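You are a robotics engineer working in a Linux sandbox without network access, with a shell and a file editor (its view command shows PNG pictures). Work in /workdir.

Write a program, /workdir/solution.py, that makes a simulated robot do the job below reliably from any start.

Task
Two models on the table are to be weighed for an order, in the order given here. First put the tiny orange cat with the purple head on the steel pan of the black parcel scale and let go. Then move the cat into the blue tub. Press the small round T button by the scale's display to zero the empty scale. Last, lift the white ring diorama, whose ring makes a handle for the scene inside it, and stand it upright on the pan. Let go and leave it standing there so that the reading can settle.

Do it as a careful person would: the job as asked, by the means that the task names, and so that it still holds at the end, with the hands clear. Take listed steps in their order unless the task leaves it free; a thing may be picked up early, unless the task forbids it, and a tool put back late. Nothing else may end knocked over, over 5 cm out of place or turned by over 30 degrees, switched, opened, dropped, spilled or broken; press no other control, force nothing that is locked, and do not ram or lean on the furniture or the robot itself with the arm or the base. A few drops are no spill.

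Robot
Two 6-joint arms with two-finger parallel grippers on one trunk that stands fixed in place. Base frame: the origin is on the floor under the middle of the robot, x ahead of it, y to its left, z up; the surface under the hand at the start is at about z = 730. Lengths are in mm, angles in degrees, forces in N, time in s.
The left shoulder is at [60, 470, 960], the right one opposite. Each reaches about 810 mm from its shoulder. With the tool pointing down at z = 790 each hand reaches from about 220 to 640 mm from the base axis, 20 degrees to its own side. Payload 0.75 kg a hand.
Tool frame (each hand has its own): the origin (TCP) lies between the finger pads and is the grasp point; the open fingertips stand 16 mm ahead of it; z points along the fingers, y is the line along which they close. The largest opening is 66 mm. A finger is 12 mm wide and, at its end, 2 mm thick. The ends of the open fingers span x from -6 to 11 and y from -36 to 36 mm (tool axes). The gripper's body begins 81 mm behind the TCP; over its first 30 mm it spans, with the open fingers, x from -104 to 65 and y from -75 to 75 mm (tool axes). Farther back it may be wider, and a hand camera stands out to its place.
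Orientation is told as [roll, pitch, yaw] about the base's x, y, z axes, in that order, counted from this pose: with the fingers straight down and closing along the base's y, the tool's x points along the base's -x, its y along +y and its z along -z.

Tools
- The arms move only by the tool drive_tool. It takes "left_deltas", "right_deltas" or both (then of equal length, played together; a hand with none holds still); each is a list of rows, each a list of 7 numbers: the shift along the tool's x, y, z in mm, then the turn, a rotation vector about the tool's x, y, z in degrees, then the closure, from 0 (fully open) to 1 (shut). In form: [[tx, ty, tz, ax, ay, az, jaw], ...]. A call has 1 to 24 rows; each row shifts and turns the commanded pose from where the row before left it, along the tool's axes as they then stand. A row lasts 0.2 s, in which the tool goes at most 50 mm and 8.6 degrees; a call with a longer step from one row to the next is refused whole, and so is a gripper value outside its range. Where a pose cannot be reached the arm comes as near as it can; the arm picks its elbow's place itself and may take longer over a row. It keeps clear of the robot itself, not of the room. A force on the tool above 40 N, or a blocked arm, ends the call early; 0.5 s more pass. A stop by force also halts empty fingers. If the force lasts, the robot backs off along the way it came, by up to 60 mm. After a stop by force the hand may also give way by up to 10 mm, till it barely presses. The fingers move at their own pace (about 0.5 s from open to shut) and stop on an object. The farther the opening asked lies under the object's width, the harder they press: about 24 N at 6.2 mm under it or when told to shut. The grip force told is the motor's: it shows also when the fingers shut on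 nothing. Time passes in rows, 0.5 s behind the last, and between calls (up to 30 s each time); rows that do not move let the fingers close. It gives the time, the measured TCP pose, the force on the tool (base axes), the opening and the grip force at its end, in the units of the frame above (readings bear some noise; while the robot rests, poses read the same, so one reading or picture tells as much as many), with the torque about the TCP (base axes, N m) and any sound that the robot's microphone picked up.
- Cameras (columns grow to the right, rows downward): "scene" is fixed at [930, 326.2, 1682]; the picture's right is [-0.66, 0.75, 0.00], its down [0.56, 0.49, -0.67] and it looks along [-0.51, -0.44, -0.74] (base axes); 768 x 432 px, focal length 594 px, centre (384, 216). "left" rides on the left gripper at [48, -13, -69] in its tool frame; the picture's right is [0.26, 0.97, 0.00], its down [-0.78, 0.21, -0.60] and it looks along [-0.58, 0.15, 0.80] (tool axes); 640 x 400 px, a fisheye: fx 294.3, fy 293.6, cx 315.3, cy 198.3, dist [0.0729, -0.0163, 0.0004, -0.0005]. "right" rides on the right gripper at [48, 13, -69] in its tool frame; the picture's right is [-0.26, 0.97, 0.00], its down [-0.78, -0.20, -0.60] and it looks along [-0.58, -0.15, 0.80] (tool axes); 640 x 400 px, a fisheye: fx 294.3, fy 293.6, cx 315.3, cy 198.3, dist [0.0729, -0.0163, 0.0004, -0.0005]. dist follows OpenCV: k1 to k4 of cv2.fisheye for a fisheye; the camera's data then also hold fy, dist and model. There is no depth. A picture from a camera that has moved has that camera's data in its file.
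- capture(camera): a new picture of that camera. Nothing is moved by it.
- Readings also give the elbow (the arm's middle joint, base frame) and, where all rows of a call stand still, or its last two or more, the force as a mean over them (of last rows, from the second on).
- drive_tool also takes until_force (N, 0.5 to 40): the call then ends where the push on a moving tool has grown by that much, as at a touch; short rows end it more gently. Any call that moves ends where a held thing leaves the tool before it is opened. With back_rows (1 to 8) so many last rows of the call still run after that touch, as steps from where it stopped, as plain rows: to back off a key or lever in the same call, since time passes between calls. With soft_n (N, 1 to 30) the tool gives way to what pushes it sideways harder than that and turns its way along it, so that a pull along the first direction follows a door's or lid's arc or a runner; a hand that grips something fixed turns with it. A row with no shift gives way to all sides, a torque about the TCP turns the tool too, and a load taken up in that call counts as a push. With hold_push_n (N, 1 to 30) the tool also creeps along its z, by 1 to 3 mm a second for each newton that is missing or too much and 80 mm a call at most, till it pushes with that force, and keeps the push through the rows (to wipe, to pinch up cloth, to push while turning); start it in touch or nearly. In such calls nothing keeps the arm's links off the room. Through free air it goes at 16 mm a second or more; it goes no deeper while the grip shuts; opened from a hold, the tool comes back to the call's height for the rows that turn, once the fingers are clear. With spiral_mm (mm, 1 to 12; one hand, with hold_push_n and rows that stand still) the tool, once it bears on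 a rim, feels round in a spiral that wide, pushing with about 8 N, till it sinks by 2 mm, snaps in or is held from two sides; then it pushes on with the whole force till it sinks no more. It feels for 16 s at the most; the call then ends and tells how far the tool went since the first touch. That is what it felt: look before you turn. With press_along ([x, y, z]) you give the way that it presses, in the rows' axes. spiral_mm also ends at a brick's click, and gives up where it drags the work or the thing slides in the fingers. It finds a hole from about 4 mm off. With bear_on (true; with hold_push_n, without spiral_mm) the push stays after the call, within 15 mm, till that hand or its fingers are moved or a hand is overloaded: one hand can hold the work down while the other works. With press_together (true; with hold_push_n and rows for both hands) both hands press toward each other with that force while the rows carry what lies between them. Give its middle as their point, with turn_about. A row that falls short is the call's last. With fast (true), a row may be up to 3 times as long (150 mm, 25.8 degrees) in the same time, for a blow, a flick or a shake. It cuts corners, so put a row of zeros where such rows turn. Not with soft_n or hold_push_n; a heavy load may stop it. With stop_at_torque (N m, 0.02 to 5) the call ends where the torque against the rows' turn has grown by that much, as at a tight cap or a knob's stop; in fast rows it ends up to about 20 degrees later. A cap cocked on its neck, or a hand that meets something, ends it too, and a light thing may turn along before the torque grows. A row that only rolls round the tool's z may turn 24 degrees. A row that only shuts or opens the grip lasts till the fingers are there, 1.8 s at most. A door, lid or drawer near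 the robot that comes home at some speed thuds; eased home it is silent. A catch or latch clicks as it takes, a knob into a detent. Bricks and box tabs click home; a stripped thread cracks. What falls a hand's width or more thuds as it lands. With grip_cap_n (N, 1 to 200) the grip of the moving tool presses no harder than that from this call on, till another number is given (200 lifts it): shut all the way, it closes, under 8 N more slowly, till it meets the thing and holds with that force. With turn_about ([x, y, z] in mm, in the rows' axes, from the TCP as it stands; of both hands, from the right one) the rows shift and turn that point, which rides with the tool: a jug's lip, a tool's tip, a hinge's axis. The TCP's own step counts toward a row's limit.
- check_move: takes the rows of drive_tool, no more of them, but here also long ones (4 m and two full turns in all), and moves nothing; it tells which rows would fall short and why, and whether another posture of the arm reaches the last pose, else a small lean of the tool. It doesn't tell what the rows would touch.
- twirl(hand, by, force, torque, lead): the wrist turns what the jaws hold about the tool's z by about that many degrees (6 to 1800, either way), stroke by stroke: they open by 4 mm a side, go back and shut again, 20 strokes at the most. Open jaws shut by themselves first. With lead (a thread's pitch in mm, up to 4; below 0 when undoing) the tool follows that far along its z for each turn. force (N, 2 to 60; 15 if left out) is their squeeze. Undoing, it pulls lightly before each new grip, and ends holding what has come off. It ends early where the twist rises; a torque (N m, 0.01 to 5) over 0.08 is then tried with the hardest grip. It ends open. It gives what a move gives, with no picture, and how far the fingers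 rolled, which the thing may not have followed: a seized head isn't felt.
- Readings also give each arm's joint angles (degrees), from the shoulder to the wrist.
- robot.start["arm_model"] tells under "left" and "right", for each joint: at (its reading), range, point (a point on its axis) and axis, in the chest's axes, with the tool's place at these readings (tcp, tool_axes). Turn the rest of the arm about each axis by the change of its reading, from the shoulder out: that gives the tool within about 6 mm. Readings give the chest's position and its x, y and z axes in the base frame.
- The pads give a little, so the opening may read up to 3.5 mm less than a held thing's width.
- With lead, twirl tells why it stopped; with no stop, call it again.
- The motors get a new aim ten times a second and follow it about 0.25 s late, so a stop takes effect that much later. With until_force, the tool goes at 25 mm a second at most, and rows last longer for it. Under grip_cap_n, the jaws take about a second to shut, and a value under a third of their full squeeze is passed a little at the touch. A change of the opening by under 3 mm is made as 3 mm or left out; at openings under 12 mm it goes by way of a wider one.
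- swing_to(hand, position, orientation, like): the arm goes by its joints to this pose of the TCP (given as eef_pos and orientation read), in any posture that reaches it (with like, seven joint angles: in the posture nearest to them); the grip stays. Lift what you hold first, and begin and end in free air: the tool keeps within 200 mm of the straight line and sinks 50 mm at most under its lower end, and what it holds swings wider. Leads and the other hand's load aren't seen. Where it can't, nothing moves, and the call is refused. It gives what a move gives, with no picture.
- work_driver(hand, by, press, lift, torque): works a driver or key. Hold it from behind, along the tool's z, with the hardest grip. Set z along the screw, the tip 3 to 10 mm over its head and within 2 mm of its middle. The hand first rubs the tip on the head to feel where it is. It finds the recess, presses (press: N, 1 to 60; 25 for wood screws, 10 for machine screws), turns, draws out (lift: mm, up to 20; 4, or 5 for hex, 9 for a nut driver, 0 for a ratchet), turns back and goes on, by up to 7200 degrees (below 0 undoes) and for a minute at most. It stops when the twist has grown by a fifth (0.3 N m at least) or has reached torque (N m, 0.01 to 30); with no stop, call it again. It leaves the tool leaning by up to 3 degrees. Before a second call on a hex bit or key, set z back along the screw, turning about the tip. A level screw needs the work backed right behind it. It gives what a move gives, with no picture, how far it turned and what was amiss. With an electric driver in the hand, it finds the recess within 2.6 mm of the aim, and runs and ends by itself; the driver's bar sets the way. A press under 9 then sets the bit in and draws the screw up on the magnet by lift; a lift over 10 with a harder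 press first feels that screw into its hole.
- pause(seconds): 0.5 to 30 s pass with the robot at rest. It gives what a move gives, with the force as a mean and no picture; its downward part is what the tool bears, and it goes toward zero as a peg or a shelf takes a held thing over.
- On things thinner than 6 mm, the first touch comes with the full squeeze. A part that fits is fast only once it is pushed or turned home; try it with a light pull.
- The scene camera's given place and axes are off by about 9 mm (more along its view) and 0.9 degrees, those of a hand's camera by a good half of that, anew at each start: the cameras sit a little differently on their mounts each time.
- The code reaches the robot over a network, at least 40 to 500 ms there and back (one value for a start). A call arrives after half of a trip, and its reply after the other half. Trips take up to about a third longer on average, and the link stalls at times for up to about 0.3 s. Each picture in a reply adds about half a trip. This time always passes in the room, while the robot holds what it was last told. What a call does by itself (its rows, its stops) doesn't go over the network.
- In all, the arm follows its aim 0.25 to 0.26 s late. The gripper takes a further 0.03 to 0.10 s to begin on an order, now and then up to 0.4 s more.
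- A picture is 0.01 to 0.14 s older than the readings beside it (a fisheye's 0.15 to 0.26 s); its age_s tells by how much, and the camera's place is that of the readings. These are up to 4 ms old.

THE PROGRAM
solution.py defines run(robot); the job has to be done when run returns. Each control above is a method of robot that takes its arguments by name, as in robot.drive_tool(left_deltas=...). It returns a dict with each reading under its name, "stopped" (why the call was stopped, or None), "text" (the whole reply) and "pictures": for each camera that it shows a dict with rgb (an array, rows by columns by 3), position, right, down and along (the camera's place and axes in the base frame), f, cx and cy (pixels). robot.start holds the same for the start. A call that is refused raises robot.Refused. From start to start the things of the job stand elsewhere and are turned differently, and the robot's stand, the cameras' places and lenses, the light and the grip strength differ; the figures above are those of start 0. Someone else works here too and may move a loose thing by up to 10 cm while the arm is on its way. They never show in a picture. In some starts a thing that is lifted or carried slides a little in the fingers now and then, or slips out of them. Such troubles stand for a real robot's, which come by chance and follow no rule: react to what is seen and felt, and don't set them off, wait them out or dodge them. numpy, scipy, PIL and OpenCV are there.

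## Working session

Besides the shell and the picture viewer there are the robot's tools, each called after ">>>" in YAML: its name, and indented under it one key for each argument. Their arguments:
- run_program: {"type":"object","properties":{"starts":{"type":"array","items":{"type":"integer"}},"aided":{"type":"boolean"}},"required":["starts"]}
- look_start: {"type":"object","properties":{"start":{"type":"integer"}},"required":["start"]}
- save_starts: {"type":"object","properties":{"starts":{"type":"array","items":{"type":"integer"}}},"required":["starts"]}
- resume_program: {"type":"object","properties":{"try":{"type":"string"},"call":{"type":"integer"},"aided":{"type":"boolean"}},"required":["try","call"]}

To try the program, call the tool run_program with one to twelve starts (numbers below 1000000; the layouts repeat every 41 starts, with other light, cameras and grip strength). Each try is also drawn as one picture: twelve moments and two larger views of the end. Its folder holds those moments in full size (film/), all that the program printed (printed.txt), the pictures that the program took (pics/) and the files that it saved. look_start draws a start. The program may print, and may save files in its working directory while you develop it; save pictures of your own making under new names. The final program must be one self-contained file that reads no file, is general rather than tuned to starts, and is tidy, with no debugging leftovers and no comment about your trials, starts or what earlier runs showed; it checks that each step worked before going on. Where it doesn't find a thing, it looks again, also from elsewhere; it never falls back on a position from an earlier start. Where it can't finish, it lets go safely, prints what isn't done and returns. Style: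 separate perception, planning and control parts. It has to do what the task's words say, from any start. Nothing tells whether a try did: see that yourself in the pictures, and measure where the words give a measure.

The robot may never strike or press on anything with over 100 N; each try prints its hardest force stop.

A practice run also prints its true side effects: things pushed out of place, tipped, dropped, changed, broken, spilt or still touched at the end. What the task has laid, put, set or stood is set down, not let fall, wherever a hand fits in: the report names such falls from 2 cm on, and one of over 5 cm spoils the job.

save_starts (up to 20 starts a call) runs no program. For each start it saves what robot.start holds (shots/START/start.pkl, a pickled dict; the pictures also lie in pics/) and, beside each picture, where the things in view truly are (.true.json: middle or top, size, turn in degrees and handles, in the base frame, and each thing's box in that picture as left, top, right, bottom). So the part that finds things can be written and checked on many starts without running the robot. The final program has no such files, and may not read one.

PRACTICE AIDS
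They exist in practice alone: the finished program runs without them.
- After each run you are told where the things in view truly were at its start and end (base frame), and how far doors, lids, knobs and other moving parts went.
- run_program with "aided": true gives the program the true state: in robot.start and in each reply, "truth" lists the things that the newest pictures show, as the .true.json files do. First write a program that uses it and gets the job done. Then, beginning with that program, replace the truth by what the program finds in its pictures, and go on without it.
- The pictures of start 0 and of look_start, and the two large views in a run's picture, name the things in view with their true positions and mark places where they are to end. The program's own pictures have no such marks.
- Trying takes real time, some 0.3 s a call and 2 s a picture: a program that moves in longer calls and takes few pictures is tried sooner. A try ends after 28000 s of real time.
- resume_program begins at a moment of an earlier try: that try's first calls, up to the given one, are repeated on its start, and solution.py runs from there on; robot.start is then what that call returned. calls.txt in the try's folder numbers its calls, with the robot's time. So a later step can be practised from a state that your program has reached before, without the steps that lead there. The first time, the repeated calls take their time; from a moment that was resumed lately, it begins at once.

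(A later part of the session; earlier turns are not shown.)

```bash
cd /workdir && ls . dev src runs && wc -l src/*.py && cat src/a_geometry.py src/b_pictures.py
```

```text
.:
dev
lib.py
pics
runs
shots
solution.py
src
start0

dev:
L.pkl
X0.pkl
a.png
b.png
build.sh
c1.py
c10.py
c11.py
c12.py
c13.py
c14.py
c15.py
c16.py
c17.py
c18.py
c2.py
c3.py
c4.py
c5.py
c6.py
c7.py
c8.py
c9.py
collect.py
crop.py
ed.py
exp1.py
exp2.py
f1.py
geo.py
lay.py
lg.py
m1.png
m7.png
mont.py
p1.py
p2.py
p3.py
p4.py
rec.py
show.py
t1.py
t2.py
t3.py
tab.py
v1.py

runs:
004_start0
005_start0
005_start17
005_start23
005_start25
005_start4
005_start9
006_start0
007_start0
008_start0
009_start4
010_start13
010_start17
010_start2
010_start26
010_start33
010_start7

src:
a_geometry.py
b_pictures.py
c_perception.py
d_planning.py
e_control.py
f_job.py
  183 src/a_geometry.py
  307 src/b_pictures.py
  411 src/c_perception.py
  528 src/d_planning.py
  140 src/e_control.py
  298 src/f_job.py
 1867 total
"""Weigh two models: cat onto the scale, cat into the tub, zero the scale, ring onto the scale.

Parts: geometry (kinematics, shapes), perception (pictures to poses), planning (grasps and
paths), control (moving the arms) and the job itself. Lengths are in mm, angles in radians.
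"""
from collections import namedtuple

import cv2
import numpy as np
from scipy import ndimage
from scipy.optimize import least_squares
from scipy.sparse.csgraph import dijkstra
from scipy.spatial.transform import Rotation

# ======================================================================================
# Geometry
# ======================================================================================

SIDES = ("left", "right")
DEG = np.pi / 180
UP = np.array([0.0, 0.0, 1.0])
TOOL_DOWN = np.diag([-1.0, 1.0, -1.0])
TABLE_Z = 730.0
FULL_OPENING = 66.0


def rot_about(axis, angle):
    """Rotation matrices about coordinate axis 0, 1 or 2, for an array of angles."""
    angle = np.asarray(angle, float)
    i, j = (axis + 1) % 3, (axis + 2) % 3
    rot = np.zeros(angle.shape + (3, 3))
    rot[..., axis, axis] = 1
    rot[..., i, i] = rot[..., j, j] = np.cos(angle)
    rot[..., j, i] = np.sin(angle)
    rot[..., i, j] = -np.sin(angle)
    return rot


def rot_y(angle):
    return rot_about(1, angle)


def rot_z(angle):
    return rot_about(2, angle)


def rot_of_vector(vector):
    return Rotation.from_rotvec(vector).as_matrix()


def vector_of_rot(rot):
    return Rotation.from_matrix(rot).as_rotvec()


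def nearest_rotation(matrix):
    u, _, vt = np.linalg.svd(matrix)
    return u @ vt


def unit(vectors):
    vectors = np.asarray(vectors, float)
    return vectors / (np.linalg.norm(vectors, axis=-1, keepdims=True) + 1e-12)


def wrap(angle, period=2 * np.pi):
    return (angle + period / 2) % period - period / 2


def grid_of(*axes):
    """All combinations of the given values, one combination a row."""
    return np.stack(np.meshgrid(*axes, indexing="ij"), -1).reshape(-1, len(axes)).astype(float)


class Pose(namedtuple("Pose", "rot pos")):
    """A rigid placement, or an array of them."""

    def __matmul__(self, other):
        return Pose(self.rot @ other.rot, (self.rot @ other.pos[..., None])[..., 0] + self.pos)

    def inverse(self):
        back = np.swapaxes(self.rot, -1, -2)
        return Pose(back, -(back @ self.pos[..., None])[..., 0])

    def apply(self, points):
        return points @ np.swapaxes(self.rot, -1, -2) + self.pos[..., None, :]

    def shifted(self, offset):
        return Pose(self.rot, self.pos + offset)

    def backed(self, distance):
        """The pose drawn back along its own z."""
        return self.shifted(-distance * self.rot[..., 2])

    def pick(self, index):
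        return Pose(self.rot[index], self.pos[index])

    @property
    def yaw(self):
        return np.arctan2(self.rot[..., 1, 0], self.rot[..., 0, 0])


def standing(place):
    """The pose of an upright thing from (x, y, z, yaw)."""
    place = np.asarray(place, float)
    return Pose(rot_z(place[..., 3]), place[..., :3])


def nudge(six):
    """A pose from a rotation vector and a shift."""
    return Pose(rot_of_vector(six[:3]), np.asarray(six[3:], float))


def tool_reading(reply, side):
    turn = Rotation.from_euler("xyz", reply[side + "_orientation"], degrees=True)
    return Pose(turn.as_matrix() @ TOOL_DOWN, np.array(reply[side + "_eef_pos"], float))


class Chain:
    """Kinematics of one arm: waist, shoulder, elbow, forearm roll, wrist pitch, wrist roll."""

    USED_JOINTS = [0, 1, 3, 4, 5, 6]
    LIMIT_MARGIN = 5 * DEG
    LEAST_ELBOW_BEND = 15 * DEG
    WRIST_BEND = (8 * DEG, 110 * DEG)

    def __init__(self, model, chest):
        point, axis, at, span = (np.array(model[key], float)[self.USED_JOINTS]
                                 for key in ("point", "axis", "at", "range"))
        tool = Pose(nearest_rotation(np.array(model["tool_axes"]).T), np.array(model["tcp"]) + chest)
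        self.shoulder = point[1] + chest
        self.upper = np.linalg.norm(point[2] - point[1])
        self.fore = np.linalg.norm(point[4] - point[2])
        self.hand = np.linalg.norm(tool.pos - chest - point[4])
        q = self.solve(tool, 1)
        self.sign = np.sign((self.joint_axes(q) * axis).sum(1))
        self.zero = q - self.sign * at * DEG
        ends = np.sort(self.zero[:, None] + self.sign[:, None] * span * DEG, axis=1)
        self.low, self.high = ends[:, 0] + self.LIMIT_MARGIN, ends[:, 1] - self.LIMIT_MARGIN
        self.low[2], self.high[4] = self.LEAST_ELBOW_BEND, self.WRIST_BEND[1]

    def angles(self, reading):
        return self.zero + self.sign * np.array(reading, float)[self.USED_JOINTS] * DEG

    def links(self, q):
        """Poses of the forearm (at the elbow), the wrist link (at the wrist) and the tool."""
        waist = rot_z(q[..., 0])
        elbow = self.shoulder + self.upper * (waist @ rot_y(q[..., 1]))[..., 2]
        fore = waist @ rot_y(q[..., 1] + q[..., 2]) @ rot_z(q[..., 3])
        wrist = elbow + self.fore * fore[..., 2]
        bent = fore @ rot_y(q[..., 4])
        tool = Pose(bent @ rot_z(q[..., 5]), wrist + self.hand * bent[..., 2])
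        return Pose(fore, elbow), Pose(bent, wrist), tool

    def tool(self, q):
        return self.links(q)[2]

    def joint_axes(self, q):
        fore, bent, _ = self.links(q)
        level = rot_z(q[0])[:, 1]
        return np.array([UP, level, level, fore.rot[:, 2], fore.rot[:, 1], bent.rot[:, 2]])

    def levers(self, q, point):
        """How a point that rides with the tool moves per radian of each joint (6 x 3)."""
        fore, bent, _ = self.links(q)
        origins = np.array([self.shoulder, self.shoulder, fore.pos, bent.pos, bent.pos, bent.pos])
        return np.cross(self.joint_axes(q), point - origins)

    def solve(self, tool, bend):
        """Joint angles for tool poses, with the wrist bent to the side that `bend` (+1 or -1) names."""
        reach = tool.pos - self.hand * tool.rot[..., 2] - self.shoulder
        waist = np.arctan2(reach[..., 1], reach[..., 0])
        cosine = ((reach ** 2).sum(-1) - self.upper ** 2 - self.fore ** 2) / (2 * self.upper * self.fore)
        elbow = np.arccos(np.clip(cosine, -1, 1))
        shoulder = (np.arctan2(np.hypot(reach[..., 0], reach[..., 1]), reach[..., 2])
                    - np.arctan2(self.fore * np.sin(elbow), self.upper + self.fore * np.cos(elbow)))
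        rest = np.swapaxes(rot_z(waist) @ rot_y(shoulder + elbow), -1, -2) @ tool.rot
        return np.stack([waist, shoulder, elbow, np.arctan2(bend * rest[..., 1, 2], bend * rest[..., 0, 2]),
                         bend * np.arccos(np.clip(rest[..., 2, 2], -1, 1)),
                         np.arctan2(bend * rest[..., 2, 1], -bend * rest[..., 2, 0])], -1)

    def slack(self, q):
        """How far the joints are from their limits and from a straight wrist (below 0: no good)."""
        return np.minimum(np.minimum(q - self.low, self.high - q).min(-1), np.abs(q[..., 4]) - self.WRIST_BEND[0])

# ======================================================================================
# Perception: pictures and the outlines of the things
# ======================================================================================

def whiteness(r, g, b):
    dimmest, brightest = np.minimum(np.minimum(r, g), b), np.maximum(np.maximum(r, g), b)
    return 1.8 * np.minimum(dimmest, 100) * dimmest / (brightest + 1) + 0.4 * dimmest


# Colour measures in which a thing stands out from the wooden top, whatever the exposure.
CHANNELS = {
    "dark": lambda r, g, b: b - 2 * r,
    "bright": lambda r, g, b: g,
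    "black": lambda r, g, b: -r,
    "white": whiteness,
    "blue": lambda r, g, b: np.maximum(b - r, -20),
}


class Picture:
    """One picture with its lens, the camera's pose as read and, on a hand, the arm's state."""

    def __init__(self, camera, data, q=None, opening=None):
        self.camera, self.q, self.opening = camera, q, opening
        self.rgb = np.asarray(data["rgb"])
        axes = np.stack([data["right"], data["down"], data["along"]], 1)
        self.read_pose = Pose(nearest_rotation(axes), np.array(data["position"], float))
        self.focal = np.array([data["f"], data.get("fy", data["f"])])
        self.centre = np.array([data["cx"], data["cy"]])
        self.fisheye = np.array(data["dist"]) if data.get("model") == "fisheye" else None
        self.hidden = np.zeros(self.rgb.shape[:2], np.uint8)
        self._channels = {}

    def channel(self, name):
        if name not in self._channels:
            smooth = cv2.GaussianBlur(self.rgb.astype(np.float32), (0, 0), 0.7)
            self._channels[name] = CHANNELS[name](*cv2.split(smooth))
        return self._channels[name]

    def _stretch(self, angle):
        return 1 + np.polyval(np.append(self.fisheye[::-1], 0), angle ** 2)

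    def project(self, points):
        """Pixels of points that are given in the camera's frame."""
        side = np.hypot(points[..., 0], points[..., 1]) + 1e-9
        if self.fisheye is None:
            gain = 1 / np.maximum(points[..., 2], 1e-3)
        else:
            angle = np.minimum(np.arctan2(side, points[..., 2]), 1.5)
            gain = angle * self._stretch(angle) / side
        return points[..., :2] * gain[..., None] * self.focal + self.centre

    def rays(self, pixels):
        """Unit directions in the camera's frame."""
        flat = (np.asarray(pixels, float) - self.centre) / self.focal
        radius = np.linalg.norm(flat, axis=-1, keepdims=True) + 1e-9
        angle = np.arctan(radius)
        if self.fisheye is not None:
            for _ in range(10):
                angle = radius / self._stretch(angle)
        return np.concatenate([flat / radius * np.sin(angle), np.cos(angle)], -1)

    def nearest(self, image, pixels):
        col = np.clip(pixels[..., 0] + 0.5, 0, image.shape[1] - 1).astype(int)
        row = np.clip(pixels[..., 1] + 0.5, 0, image.shape[0] - 1).astype(int)
        return image[row, col]

    def inside(self, pixels):
        size = np.array(self.rgb.shape[1::-1])
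        framed = ((pixels > 2) & (pixels < size - 3)).all(-1)
        if self.fisheye is not None:
            framed &= np.linalg.norm(pixels - self.centre, axis=-1) < 0.53 * size[0]
        return framed

    def shows(self, pixels):
        return self.inside(pixels) & (self.nearest(self.hidden, pixels) == 0)

    def hide(self, points, grow=3):
        """Marks the part of the picture that a convex body covers (points in the camera's frame)."""
        hull = cv2.convexHull(np.clip(self.project(points), -5000, 5000).astype(np.int32))
        cv2.fillConvexPoly(self.hidden, hull, 1)
        cv2.polylines(self.hidden, [hull], True, 1, 2 * grow + 1)


class Edges(namedtuple("Edges", "point along face_a face_b outward channel")):
    """Points on a thing's edges. An edge shows as an outline where just one of its faces is seen;
    there its colour measure drops in the outward direction."""

    @staticmethod
    def of(point, along, face_a, face_b, channel, outward=None):
        outward = np.add(face_a, face_b) if outward is None else outward
        vectors = [np.broadcast_to(unit(v), point.shape) for v in (along, face_a, face_b, outward)]
        return Edges(point, *vectors, np.full(len(point), channel, object))

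    @staticmethod
    def join(parts):
        return Edges(*(np.concatenate(column) for column in zip(*parts)))

    def pick(self, index):
        return Edges(*(column[index] for column in self))

    def on_outline(self, eye):
        """Which points lie on the outline, for eyes (..., 3) in the thing's frame."""
        sees = [eye @ face.T > (self.point * face).sum(1) for face in (self.face_a, self.face_b)]
        return sees[0] != sees[1]


def rounded_rectangle(half_x, half_y, radius, spacing, z=0.0):
    """Points on a level rounded rectangle, and their outward normals."""
    points, normals = [], []
    for quarter, (ahead, aside) in enumerate([(half_x, half_y), (half_y, half_x)] * 2):
        count = max(2, round(2 * (aside - radius) / spacing))
        run = (np.arange(count) + 0.5) / count * 2 - 1
        bend = np.array([22.5, 67.5] if radius else []) * DEG
        corner = np.stack([np.cos(bend), np.sin(bend), 0 * bend], 1)
        turn = rot_z(quarter * np.pi / 2)
        points += [grid_of([ahead], run * (aside - radius), [z]) @ turn.T,
                   (corner * radius + [ahead - radius, aside - radius, z]) @ turn.T]
        normals += [np.tile(turn[:, 0], (count, 1)), corner @ turn.T]
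    return np.vstack(points), np.vstack(normals)


def marking(points, normals, channel):
    """The border of something printed on a level face."""
    return Edges.of(points, np.cross(UP, normals), UP, -UP, channel, normals)


# The scale's frame: origin on the table under its middle, x from the display to the far end.
SCALE_HALF = np.array([110.0, 85.0])
SCALE_HEIGHT, SCALE_PLATE, SCALE_CORNER = 18.0, 4.0, 20.5
PAN_MIDDLE = np.array([18.0, 0.0, SCALE_HEIGHT])
PAN_HALF = np.array([70.0, 73.0])
DISPLAY_MIDDLE = np.array([-86.0, 0.0, 20.0])
DISPLAY_HALF = np.array([12.3, 30.3])
BUTTON_TOP = np.array([-86.0, -55.0, 21.0])
BUTTON_RADIUS = 8.7

# The ring's frame: origin on the table under its middle, y along its axis.
RING_RADIUS, RING_HALF_WIDTH, RING_WALL = 95.0, 22.0, 8.0
RING_MIDDLE = np.array([0.0, 0.0, 103.0])
RING_FOOT_HALF = np.array([55.0, 32.0, 4.0])

# The tub's frame: origin on the table under its middle, y along its length.
TUB_HALF = np.array([90.0, 125.0])
TUB_HEIGHT, TUB_TAPER, TUB_CORNER, TUB_FLOOR = 80.0, 8.0, 14.0, 4.0

# A finger, in the tool's frame: its tip edge and how its sides flare with the distance from the tip.
FINGER_TIP_Z = 16.0
FINGER_TIP_X = (-0.6, 9.15)
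FINGER_FLARE_X = (-0.363, 0.2)
FINGER_TIP_THICKNESS = 2.15
FINGER_FLARE_Y = (0.1, 0.433)


def scale_edges():
    """The plate's lower edge is used only from nearly above: from the side it merges with its shadow."""
    top, normal = rounded_rectangle(*SCALE_HALF, SCALE_CORNER, 9.0, SCALE_HEIGHT)
    display, facing = rounded_rectangle(*DISPLAY_HALF, 0.0, 5.0)
    around = rot_z(np.arange(12) * np.pi / 6)[..., 0]
    along = np.cross(UP, normal)
    return Edges.join([Edges.of(top, along, UP, normal, "dark"),
                       Edges.of(top - SCALE_PLATE * UP, along, normal - 0.3 * UP, normal, "dark"),
                       marking(display + DISPLAY_MIDDLE, facing, "bright"),
                       marking(around * BUTTON_RADIUS + BUTTON_TOP, around, "bright")])


def ring_edges():
    step, axis = 5 * DEG, np.array([0.0, 1.0, 0.0])
    angle = np.arange(-140 * DEG, 141 * DEG, step)
    radial, before, after = (rot_y(angle + shift)[..., 2] for shift in (0, -step / 2, step / 2))
    band = RING_MIDDLE + RING_RADIUS * radial
    rims = [Edges.of(band + side * RING_HALF_WIDTH * axis, np.cross(axis, radial), radial, side * axis, "white")
            for side in (-1, 1)]
    horizons = [Edges.of(band + across * RING_HALF_WIDTH * axis, axis, before, after, "white")
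                for across in np.linspace(-0.8, 0.8, 5)]
    return Edges.join(rims + horizons)


def tub_edges():
    top, normal = rounded_rectangle(*TUB_HALF, TUB_CORNER, 12.0, TUB_HEIGHT)
    wall, along = normal * TUB_HEIGHT - UP * TUB_TAPER, np.cross(UP, normal)
    return Edges.join([Edges.of(top, along, UP, unit(wall), "blue"),
                       Edges.of(top - TUB_HEIGHT * UP - TUB_TAPER * normal, along, -UP, unit(wall), "blue")])


def finger_line(side, opening, depth, front, outer):
    """Points on one of a finger's four long edges, at these distances from its tip."""
    depth = np.asarray(depth, float)
    across = opening / 2 + outer * FINGER_TIP_THICKNESS + FINGER_FLARE_Y[outer] * depth
    return np.stack([FINGER_TIP_X[front] + FINGER_FLARE_X[front] * depth, side * across, FINGER_TIP_Z - depth], -1)


def finger_hulls(opening):
    """Convex pieces that make up the two fingers, each as points along its edges."""
    hulls = []
    for side in (-1, 1):
        hulls.append(np.vstack([finger_line(side, opening, np.linspace(0, 90, 10), front, outer)
                                for front in (0, 1) for outer in (0, 1)]))
        knuckle = grid_of([5, 27], [6, 20, 34], [-29, -45, -70])
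        hulls.append((knuckle + [0, opening / 2, 0]) * [1, side, 1])
    return hulls


def finger_edges(opening):
    """The fingers' outline as a hand's own camera sees it."""
    parts, to_camera = [], np.array([1.0, 0.0, -1.0])
    for side in (-1, 1):
        ends = [finger_line(side, opening, 0, front, 0) for front in (0, 1)]
        lines = [(np.linspace(*ends, 7)[1:-1], [0, -side, 1]),
                 (finger_line(side, opening, np.linspace(3, 50, 14), 0, 0), [-1, -side, 0]),
                 (finger_line(side, opening, np.linspace(3, 36, 12), 1, 1), [1, 0.3 * side, 0.3])]
        parts += [Edges.of(line, line[-1] - line[0], to_camera, -to_camera, "black", outward)
                  for line, outward in lines]
    return Edges.join(parts)


# ======================================================================================
# Perception: fitting an outline to a picture
# ======================================================================================

Match = namedtuple("Match", "point pixel normal found")


def match_edges(picture, edges, pose, reach, least_step=25.0):
    """Looks across each outline point, `reach` pixels either way, for the step in its colour measure."""
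    edges = edges.pick(edges.on_outline(pose.inverse().pos))
    pixel, ahead, beside = (picture.project(pose.apply(edges.point + 0.1 * shift))
                            for shift in (0, edges.along, edges.outward))
    normal = unit((ahead - pixel)[:, ::-1] * [1, -1])
    normal *= np.where(((beside - pixel) * normal).sum(1) < 0, -1, 1)[:, None]
    offsets = np.arange(-reach - 1.5, reach + 1.6, 0.25)
    probes = pixel[:, None] + normal[:, None] * offsets[:, None]
    profile = np.zeros(probes.shape[:2])
    for name in set(edges.channel):
        rows = edges.channel == name
        profile[rows] = ndimage.map_coordinates(picture.channel(name), probes[rows].T[::-1], order=1, mode="nearest").T
    step = (profile[:, :-10] - profile[:, 10:]) * picture.shows(probes[:, 5:-5])
    best = (step * (1 - 0.3 * (offsets[5:-5] / reach) ** 2)).argmax(1)
    found = (step[np.arange(len(best)), best] > least_step) & (best > 0) & (best < step.shape[1] - 1)
    seen = picture.shows(pixel)
    return Match(edges.point[seen], (pixel + normal * offsets[best + 5, None])[seen], normal[seen], found[seen])


def misfit(picture, match, pose):
    return ((picture.project(pose.apply(match.point)) - match.pixel) * match.normal).sum(1)


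def misfit_slopes(picture, match, pose):
    """How the misfits change with a small turn and shift in the camera's frame."""
    points = pose.apply(match.point)
    moved = picture.project(points[:, None] + 0.01 * np.eye(3)) - picture.project(points)[:, None]
    gradient = (moved * match.normal[:, None]).sum(2) / 0.01
    return np.hstack([np.cross(points, gradient), gradient])


Fit = namedtuple("Fit", "pose support seen slopes misfits")


def fit_outline(picture, edges, guess, spread, reaches):
    """Refines a thing's pose in the camera's frame. `spread` says how far it may turn and shift
    about its own origin. The support is the share of the outline in view that the picture confirms."""
    pose = guess
    for reach in reaches:
        match = match_edges(picture, edges, pose, reach)
        width = max(reach / 4, 0.6)
        for _ in range(4):
            error = misfit(picture, match, pose)
            weight = match.found / np.sqrt(1 + (error / width) ** 2) / width
            lever = np.cross(pose.pos, pose.rot.T).T
            own = np.block([[pose.rot, np.zeros((3, 3))], [lever, pose.rot]])
            away = guess.inverse() @ pose
            system = np.vstack([misfit_slopes(picture, match, pose) @ own * weight[:, None], np.diag(1 / spread)])
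            target = np.concatenate([error * weight, np.append(vector_of_rot(away.rot), away.pos) / spread])
            pose = pose @ nudge(-np.linalg.lstsq(system, target, rcond=None)[0])
    error = misfit(picture, match, pose)
    good = match.found & (np.abs(error) < 1.3)
    whole = max(edges.on_outline(pose.inverse().pos).sum(), 1)
    return Fit(pose, good.sum() / max(len(good), 1), len(good) / whole,
               misfit_slopes(picture, match, pose)[good], error[good])


def outline_score(picture, edges, poses, probe):
    """For many poses: how well the colour drops from `probe` mm inside the outline to as far outside."""
    active = edges.on_outline(poses.inverse().pos)
    inner, outer = (picture.project(poses.apply(edges.point + side * probe * edges.outward)) for side in (-1, 1))
    step = np.zeros(active.shape)
    for name in set(edges.channel):
        cols, image = edges.channel == name, picture.channel(name)
        step[:, cols] = picture.nearest(image, inner[:, cols]) - picture.nearest(image, outer[:, cols])
    usable = active & picture.shows(inner) & picture.shows(outer)
    merit = np.clip(step / 50, -0.5, 1) - 0.25
    return (merit * usable).sum(1) / np.maximum(active.sum(1), 1)


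def search_outline(picture, edges, poses, probe, keep):
    """The best few of many poses in the camera's frame, no two of them alike."""
    scores = np.concatenate([outline_score(picture, edges, poses.pick(slice(i, i + 3000)), probe)
                             for i in range(0, len(poses.pos), 3000)] + [np.zeros(0)])
    best = []
    while len(best) < keep and scores.size and scores.max() > 0.03:
        top = poses.pick(scores.argmax())
        best.append(top)
        alike = np.abs((poses.rot[:, :, 0] * top.rot[:, 0]).sum(1)) > np.cos(25 * DEG)
        scores[alike & (np.linalg.norm(poses.pos - top.pos, axis=1) < 30)] = 0
    return best
```

```bash
cd /workdir && cat src/c_perception.py
```

```text
# ======================================================================================
# Perception: the cat
# ======================================================================================

CAT_BELLY_HEIGHT, CAT_HEAD_HEIGHT, CAT_HEIGHT = 10.0, 32.0, 40.0
WORK_AREA = np.array([[200.0, -520.0], [900.0, 420.0]])
CatSpot = namedtuple("CatSpot", "pixels pixels_per_mm")


def in_work_area(points):
    return ((points[..., :2] > WORK_AREA[0]) & (points[..., :2] < WORK_AREA[1])).all(-1)


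def on_level(picture, camera, pixels, level):
    """Where the rays through some pixels meet a level plane (far away if they don't)."""
    rays = picture.rays(pixels) @ camera.rot.T
    return camera.pos + rays * ((camera.pos[2] - level) / np.maximum(-rays[..., 2], 1e-3))[..., None]


def hull_middle(mask):
    points = np.argwhere(mask)[:, ::-1].astype(np.float32)
    moments = cv2.moments(cv2.convexHull(points))
    return np.array([moments["m10"], moments["m01"]]) / moments["m00"] if moments["m00"] else points.mean(0)


def spot_cats(picture, camera):
    """Purple blobs of a head's size that touch an orange blob of a body's size: their pixels (belly, head)."""
    r, g, b = cv2.split(cv2.GaussianBlur(picture.rgb.astype(np.float32), (0, 0), 0.6))
    purple = (b - g > 0.24 * b + 6) & (r - g > 0.05 * b) & (b > 0.9 * r)
    orange = (r - g > 0.3 * r + 6) & (r - b > 0.5 * r + 6) & (g > 0.22 * r) & (g > 0.9 * b)
    heads, bodies = ndimage.label(purple)[0], ndimage.label(orange)[0]
    spots = []
    for label in np.flatnonzero(np.bincount(heads.ravel())[1:] >= 8) + 1:
        head = heads == label
        pixel = hull_middle(head)
        point = on_level(picture, camera, pixel, TABLE_Z + CAT_HEAD_HEIGHT + SCALE_HEIGHT / 2)
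        scale = picture.focal[0] / np.linalg.norm(point - camera.pos)
        if not (in_work_area(point) and 45 < head.sum() / scale ** 2 < 330):
            continue
        distance = ndimage.distance_transform_edt(~head) / scale
        body = orange & np.isin(bodies, bodies[distance < 3 + 2 / scale]) & (distance < 32)
        whole = np.argwhere(head | body)[:, ::-1]
        if 110 < body.sum() / scale ** 2 < 750 and picture.shows(whole).mean() > 0.97:
            spots.append(CatSpot(np.array([hull_middle(body), pixel]), scale))
    return spots


# ======================================================================================
# Perception: one estimate of the things' places and of the arms' and cameras' errors
# ======================================================================================

Offsets = namedtuple("Offsets", "joints base")

# An arm's errors: six joints, the base's shift, the hand camera's turn and shift on its mount.
ARM_SPREAD = np.array([1.5 * DEG] * 3 + [3 * DEG] * 3 + [5, 5, 4] + [0.4 * DEG] * 3 + [4, 4, 8])
ARM_DRIFT = np.array([0.06 * DEG] * 3 + [0.15 * DEG] * 3 + [0.4] * 3 + [0] * 6)
SCENE_SPREAD = np.array([1 * DEG] * 3 + [9, 9, 18])
SIGHTING_NOISE = np.array([0.12 * DEG] * 3 + [0.5] * 3)
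SURPRISE = 45.0


class Belief:
    """An iterated Kalman filter. A thing is (x, y, z, yaw); the cat is its belly and its head."""

    SIZES = {"left": 15, "right": 15, "scene": 6, "scale": 4, "ring": 4, "tub": 4, "cat": 6}

    def __init__(self, chains, mounts):
        self.chains, self.mounts = chains, mounts
        ends = np.cumsum(list(self.SIZES.values()))
        self.block = {name: np.arange(end - size, end) for (name, size), end in zip(self.SIZES.items(), ends)}
        self.mean, self.cov, self.known = np.zeros(ends[-1]), np.zeros((ends[-1],) * 2), set()
        for name, spread in (("left", ARM_SPREAD), ("right", ARM_SPREAD), ("scene", SCENE_SPREAD)):
            self.reset(name, 0, spread)

    def __getitem__(self, name):
        return self.mean[self.block[name]]

    def reset(self, name, mean, spread):
        index = self.block[name]
        self.mean[index] = mean
        self.cov[index, :] = self.cov[:, index] = 0
        self.cov[index, index] = np.square(spread)
        self.known.add(name)

    def loosen(self, name, spread):
        index = self.block[name]
        self.cov[index, index] += np.square(spread)

    def offsets(self, side):
        return Offsets(self[side][:6], self[side][6:9])

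    def mount(self, side, state=None):
        """The hand camera's pose in the tool's frame."""
        return self.mounts[side] @ nudge((self.mean if state is None else state)[self.block[side][9:]])

    def camera(self, picture, state=None):
        errors = (self.mean if state is None else state)[self.block[picture.camera]]
        if picture.camera == "scene":
            return picture.read_pose @ nudge(errors)
        true, read = (self.chains[picture.camera].tool(picture.q + error) for error in (errors[:6], 0))
        return true.shifted(errors[6:9]) @ read.inverse() @ picture.read_pose @ nudge(errors[9:])

    def absorb(self, residual, names, afresh=None):
        """Takes in a measurement, given as its residual in standard deviations, unless it is too
        surprising. With `afresh` (mean, spread) the last of the names starts over from there."""
        before = self.mean.copy(), self.cov.copy(), set(self.known)
        if afresh:
            self.reset(names[-1], *afresh)
        state, index = self.mean.copy(), np.concatenate([self.block[name] for name in names])
        for _ in range(4):
            error = residual(state)
            slopes = np.zeros((len(error), len(state)))
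            slopes[:, index] = np.transpose([residual(state + step) - error
                                             for step in 1e-5 * np.eye(len(state))[index]]) / 1e-5
            error = error + slopes @ (self.mean - state)
            expected = slopes @ self.cov @ slopes.T + np.eye(len(error))
            gain = np.linalg.solve(expected, slopes @ self.cov).T
            state = self.mean - gain @ error
        if error @ np.linalg.solve(expected, error) > SURPRISE:
            self.mean, self.cov, self.known = before
            return False
        self.mean, self.cov = state, self.cov - gain @ expected @ gain.T
        return True


def fit_residual(fit, predict):
    """An outline fit as a measurement of the pose in the camera's frame that `predict` gives."""
    weight = 1 / (0.4 * np.sqrt(max(1, len(fit.misfits) / 20)))
    factor = np.linalg.qr(np.column_stack([fit.slopes, fit.misfits]) * weight, mode="r")[:6]
    noise = np.eye(6) + (factor[:, :6] * SIGHTING_NOISE ** 2) @ factor[:, :6].T
    factor = np.linalg.solve(np.linalg.cholesky(noise), factor)
    back = fit.pose.inverse()

    def residual(state):
        change = predict(state) @ back
        return factor @ np.concatenate([vector_of_rot(change.rot), change.pos, [1]])
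    return residual


# ======================================================================================
# Perception: a map of the table and of what else stands on it
# ======================================================================================

class Ground:
    """Cells that nearly all pictures show as something other than table or background are clutter."""

    CELL = 6.0
    CORNER = np.array([*WORK_AREA[0], TABLE_Z + 3])
    SHAPE = (117, 157, 34)

    def __init__(self):
        self.cells = self.CORNER + self.CELL * grid_of(*map(np.arange, self.SHAPE))
        self.empty, self.filled = np.zeros(self.SHAPE, int), np.zeros(self.SHAPE, int)
        self.wooden = np.zeros(self.SHAPE[:2], int)
        self.clutter_gap, self.table_gap = np.full(self.SHAPE, 999.0), np.zeros(self.SHAPE[:2])

    @staticmethod
    def classify(picture):
        """Masks of the wooden top and of other things on it, or None if the picture is washed out."""
        r, g, b = cv2.split(cv2.GaussianBlur(picture.rgb.astype(np.float32), (0, 0), 0.8) + 1)
        green, blue = g / r, b / r
        likely = (r > 90) & (np.abs(green - 0.87) < 0.13) & (np.abs(blue - 0.62) < 0.24)
        if likely.mean() < 0.05 or (r[likely] > 252).mean() > 0.35:
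            return None
        green, blue = green - np.median(green[likely]), blue - np.median(blue[likely])
        wood = (np.abs(green - 0.35 * blue) < 0.07) & (blue > -0.22) & (blue < 0.15) & (r > 60)
        brightest, dimmest = np.maximum(np.maximum(r, g), b), np.minimum(np.minimum(r, g), b)
        grey = (brightest - dimmest < 14 + 0.12 * brightest) & (brightest < 0.62 * np.median(r[likely]))
        other = cv2.morphologyEx((~(wood | grey | (b > r) & (g > r))).astype(np.uint8), cv2.MORPH_OPEN, np.ones((3, 3)))
        return wood, cv2.dilate(other, np.ones((5, 5))) > 0

    def add(self, picture, camera):
        masks = self.classify(picture)
        if masks is not None:
            pixels = picture.project(camera.inverse().apply(self.cells)).reshape(self.SHAPE + (2,))
            shown, other = picture.shows(pixels), picture.nearest(masks[1], pixels)
            self.filled += shown & other
            self.empty += shown & ~other
            self.wooden += shown[..., 0] & picture.nearest(masks[0], pixels[:, :, 0])

    def update(self):
        parts = ndimage.label((self.filled >= 3) & (self.filled > 3 * self.empty))[0]
        standing_parts = np.flatnonzero(np.bincount(parts[:, :, :7].ravel())[1:] >= 12) + 1
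        clutter = np.isin(parts, standing_parts)
        if clutter.any():
            self.clutter_gap = (ndimage.distance_transform_edt(~clutter) - 0.5) * self.CELL
        wood = ndimage.binary_opening(self.wooden >= 2, iterations=2)
        if wood.any():
            hull = cv2.convexHull(np.argwhere(wood)[:, ::-1].astype(np.int32))
            table = cv2.fillConvexPoly(np.zeros(wood.shape, np.uint8), hull, 1) > 0
            self.table_gap = (ndimage.distance_transform_edt(~table) - ndimage.distance_transform_edt(table)) * self.CELL

    def _look_up(self, field, points):
        cell = ((points - self.CORNER) / self.CELL)[:, :field.ndim]
        within = np.clip(cell, 0, np.array(field.shape) - 1)
        return ndimage.map_coordinates(field, within.T, order=1), np.linalg.norm(cell - within, axis=1) * self.CELL

    def clutter_distance(self, points):
        return np.hypot(*self._look_up(self.clutter_gap, points))

    def beyond_table(self, points):
        """How far points lie outside the table's outline (below 0: inside)."""
        return sum(self._look_up(self.table_gap, points))


# ======================================================================================
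# Perception: from pictures to what is known
# ======================================================================================

OUTLINES = {"ring": ring_edges(), "tub": tub_edges(), "scale": scale_edges()}
HULLS = {"ring": np.vstack([OUTLINES["ring"].point, grid_of([-1, 1], [-1, 1], [0, 2]) * RING_FOOT_HALF]),
         "tub": OUTLINES["tub"].point, "scale": OUTLINES["scale"].point}
FIT_SPREAD = np.array([0.05, 0.05, 0.05, 10, 10, 10])
FARTHEST_SHIFT = 140.0


class Sight:
    """Keeps the belief and the map up to date with the pictures that it is given."""

    def __init__(self, chains, mounts):
        self.belief, self.ground = Belief(chains, mounts), Ground()
        self.finger_fits = dict.fromkeys(SIDES, 0)
        self.postures, self.eyes = {}, {side: [] for side in SIDES}
        self.sightings = {name: [] for name in ("scale", "ring", "tub", "cat")}
        self.unmapped = []

    def knows(self, name):
        return name in self.belief.known

    def forget(self, name):
        self.belief.known.discard(name)
        self.sightings[name] = []

    def expect(self, name, pose):
        """A thing has been let go of at about this pose, but hasn't been seen there yet."""
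        self.sightings[name] = []
        if name == "cat":
            self.belief.reset(name, pose.apply(np.outer([CAT_BELLY_HEIGHT, CAT_HEAD_HEIGHT], UP)).ravel(), [6, 6, 1.5, 7, 7, 3])
        else:
            self.belief.reset(name, [*pose.pos, pose.yaw], [8, 8, 0.4, 5 * DEG])

    def places(self):
        return {name: self.pose(name) for name in filter(self.knows, self.sightings)}

    def moved_since(self, places):
        changes = {name: pose.inverse() @ self.pose(name) for name, pose in places.items() if self.knows(name)}
        return [name for name, change in changes.items()
                if np.linalg.norm(change.pos) > 14 or abs(change.yaw) > (25 if name == "cat" else 6) * DEG]

    def pose(self, name):
        if name != "cat":
            return standing(self.belief[name])
        belly, head = self.belief["cat"].reshape(2, 3)
        yaw = 0.0 if self.cat_is_upright() else np.arctan2(*(head - belly)[1::-1])
        return standing([*belly[:2], self.level(belly), yaw])

    def cat_is_upright(self):
        belly, head = self.belief["cat"].reshape(2, 3)
        return unit(head - belly)[2] > 0.6

    def lies_within(self, points, name, half, middle=(0, 0)):
        if not self.knows(name):
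            return np.zeros(np.shape(points)[:-1], bool)
        inside = self.pose(name).inverse().apply(np.atleast_2d(points))[:, :2] - middle
        return (np.abs(inside) < half).all(1).reshape(np.shape(points)[:-1])

    def level(self, points):
        """The height of the surface under points."""
        return (TABLE_Z + SCALE_HEIGHT * self.lies_within(points, "scale", SCALE_HALF)
                + TUB_FLOOR * self.lies_within(points, "tub", TUB_HALF))

    def digest(self, picture, held=None):
        """Learns from a picture and returns the names of the things seen in it."""
        if picture.camera in SIDES:
            self._allow_for_drift(picture)
            if held is None and picture.opening > 35 and self.finger_fits[picture.camera] < 3:
                self.finger_fits[picture.camera] += self._sight_fingers(picture)
            to_camera = self.belief.mount(picture.camera).inverse()
            for hull in finger_hulls(picture.opening):
                picture.hide(to_camera.apply(hull))
            eye, earlier = self.belief.camera(picture).pos, self.eyes[picture.camera]
            if held is not None:
                picture.hide(to_camera.apply(held.outline))
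            elif all(np.linalg.norm(eye - other) > 60 for other in earlier):
                self.unmapped.append(picture)
                earlier.append(eye)
        seen = []
        for name in ("scale", "ring", "tub", "scale", "cat"):
            if name not in seen and (held is None or held.name != name):
                if self._sight_cat(picture) if name == "cat" else self._sight_outline(picture, name):
                    seen.append(name)
                    self.sightings[name].append(picture.camera)
                if name == "ring" and self.knows("ring"):
                    self._hide(picture, "ring")
        return seen

    def mapped_ground(self):
        for picture in self.unmapped:
            for name in filter(self.knows, self.sightings):
                self._hide(picture, name)
            self.ground.add(picture, self.belief.camera(picture))
        if self.unmapped:
            self.ground.update()
        self.unmapped = []
        return self.ground

    def _hide(self, picture, name):
        to_camera = self.belief.camera(picture).inverse()
        if name == "cat":
            around = unit(grid_of(*[[-1, 0, 1]] * 3))
            points = to_camera.apply(np.vstack([point + size * around for point, size
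                                                in zip(self.belief["cat"].reshape(2, 3), (16, 11))]))
        else:
            points = (to_camera @ self.pose(name)).apply(HULLS[name])
        if (points[:, 2] > 0).any():
            picture.hide(points)

    def _allow_for_drift(self, picture):
        """An arm's errors change a little with its posture."""
        change = np.linalg.norm(picture.q - self.postures.get(picture.camera, picture.q))
        self.belief.loosen(picture.camera, ARM_DRIFT * np.sqrt(change / (30 * DEG)))
        self.postures[picture.camera] = picture.q

    def _sight_fingers(self, picture):
        side, edges = picture.camera, finger_edges(picture.opening)
        guess = self.belief.mounts[side].inverse()
        shifts = grid_of(np.arange(-10, 11, 2), np.arange(-10, 11, 2), np.arange(-24, 25, 3))
        poses = Pose(np.broadcast_to(guess.rot, (len(shifts), 3, 3)), guess.pos + shifts)
        for best in search_outline(picture, edges, poses, 1.5, 1):
            fit = fit_outline(picture, edges, best, np.array([0.007] * 3 + [4] * 3), (8, 5, 3))
            if fit.support > 0.78:
                return self.belief.absorb(fit_residual(fit, lambda x: self.belief.mount(side, x).inverse()), [side])
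        return False

    def _placed(self, name, places):
        """Poses for rows of (x, y, yaw), on whatever surface is there."""
        places = np.insert(places, 2, TABLE_Z, axis=1)
        if name == "ring":
            places[:, 2] = self.level(places[:, :3])
        return standing(places)

    def _search(self, picture, name, low, high):
        """The best fit of a thing that stands anywhere between two corners."""
        camera, edges = self.belief.camera(picture), OUTLINES[name]
        places = grid_of(np.arange(low[0], high[0], 15), np.arange(low[1], high[1], 15), np.arange(0, 180, 12) * DEG)
        poses = camera.inverse() @ self._placed(name, places)
        poses = poses.pick(picture.inside(picture.project(poses.pos + 40 * poses.rot[..., 2])))
        nearby = grid_of(*[np.arange(-15, 16, 5)] * 2, np.add.outer([0, 180 * (name == "scale")], [-8, -4, 0, 4, 8]).ravel() * DEG)
        fits = []
        for rough in search_outline(picture, edges.pick(slice(None, None, 3)), poses, 10, 4):
            rough = camera @ rough
            poses = camera.inverse() @ self._placed(name, np.unique(nearby, axis=0) + [*rough.pos[:2], rough.yaw])
            fits += [fit_outline(picture, edges, guess, FIT_SPREAD, (12, 7, 4, 2.5))
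                     for guess in search_outline(picture, edges, poses, 4, 1)]
        return max(fits, key=lambda fit: (fit.support - 0.5) * fit.seen, default=None)

    def _sight_outline(self, picture, name):
        belief, edges = self.belief, OUTLINES[name]

        def absorb(fit, afresh=None):
            def predict(state):
                return belief.camera(picture, state).inverse() @ standing(state[belief.block[name]])
            return belief.absorb(fit_residual(fit, predict), [picture.camera, name], afresh)

        corners = WORK_AREA
        if self.knows(name):
            guess = belief.camera(picture).inverse() @ self.pose(name)
            fit = fit_outline(picture, edges, guess, FIT_SPREAD, (12, 7, 4, 2.5))
            if fit.support > 0.8 and fit.seen > 0.25 and len(fit.misfits) > 15 and absorb(fit):
                return True
            corners = belief[name][:2] + [[-FARTHEST_SHIFT], [FARTHEST_SHIFT]]
        fit = self._search(picture, name, *corners)
        if fit is None or fit.support < 0.8 or fit.seen < 0.6:
            return False
        found = belief.camera(picture) @ fit.pose
        if self.knows(name):
            if name != "scale" and np.cos(found.yaw - belief[name][3]) < 0:
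                fit = fit._replace(pose=fit.pose @ standing([0, 0, 0, np.pi]))
                found = belief.camera(picture) @ fit.pose
            if absorb(fit):
                return True
            if fit.support < 0.9 and np.linalg.norm(found.pos - belief[name][:3]) < 20:
                return False
        place = self._placed(name, np.array([[*found.pos[:2], found.yaw]])).pos[0]
        return self._found_afresh(name, absorb(fit, ([*place, found.yaw], [60, 60, 0.4, 1])))

    def _sight_cat(self, picture):
        belief, camera = self.belief, self.belief.camera(picture)
        spots = spot_cats(picture, camera)
        if len(spots) != 1:
            return False
        spot, = spots

        def residual(state):
            points = belief.camera(picture, state).inverse().apply(state[belief.block["cat"]].reshape(2, 3))
            return (picture.project(points) - spot.pixels).ravel() / (0.6 + 1.2 * spot.pixels_per_mm)

        if self.knows("cat") and belief.absorb(residual, [picture.camera, "cat"]):
            return True
        level = self.level(on_level(picture, camera, spot.pixels[0], TABLE_Z + SCALE_HEIGHT))
        heights = level + np.array([CAT_BELLY_HEIGHT, CAT_HEAD_HEIGHT - 6])
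        points = on_level(picture, camera, spot.pixels, heights)
        afresh = (points.ravel(), [40, 40, 1.5, 40, 40, 12])
        return self._found_afresh("cat", belief.absorb(residual, [picture.camera, "cat"], afresh))

    def _found_afresh(self, name, found):
        if found:
            self.sightings[name] = []
        return found
```

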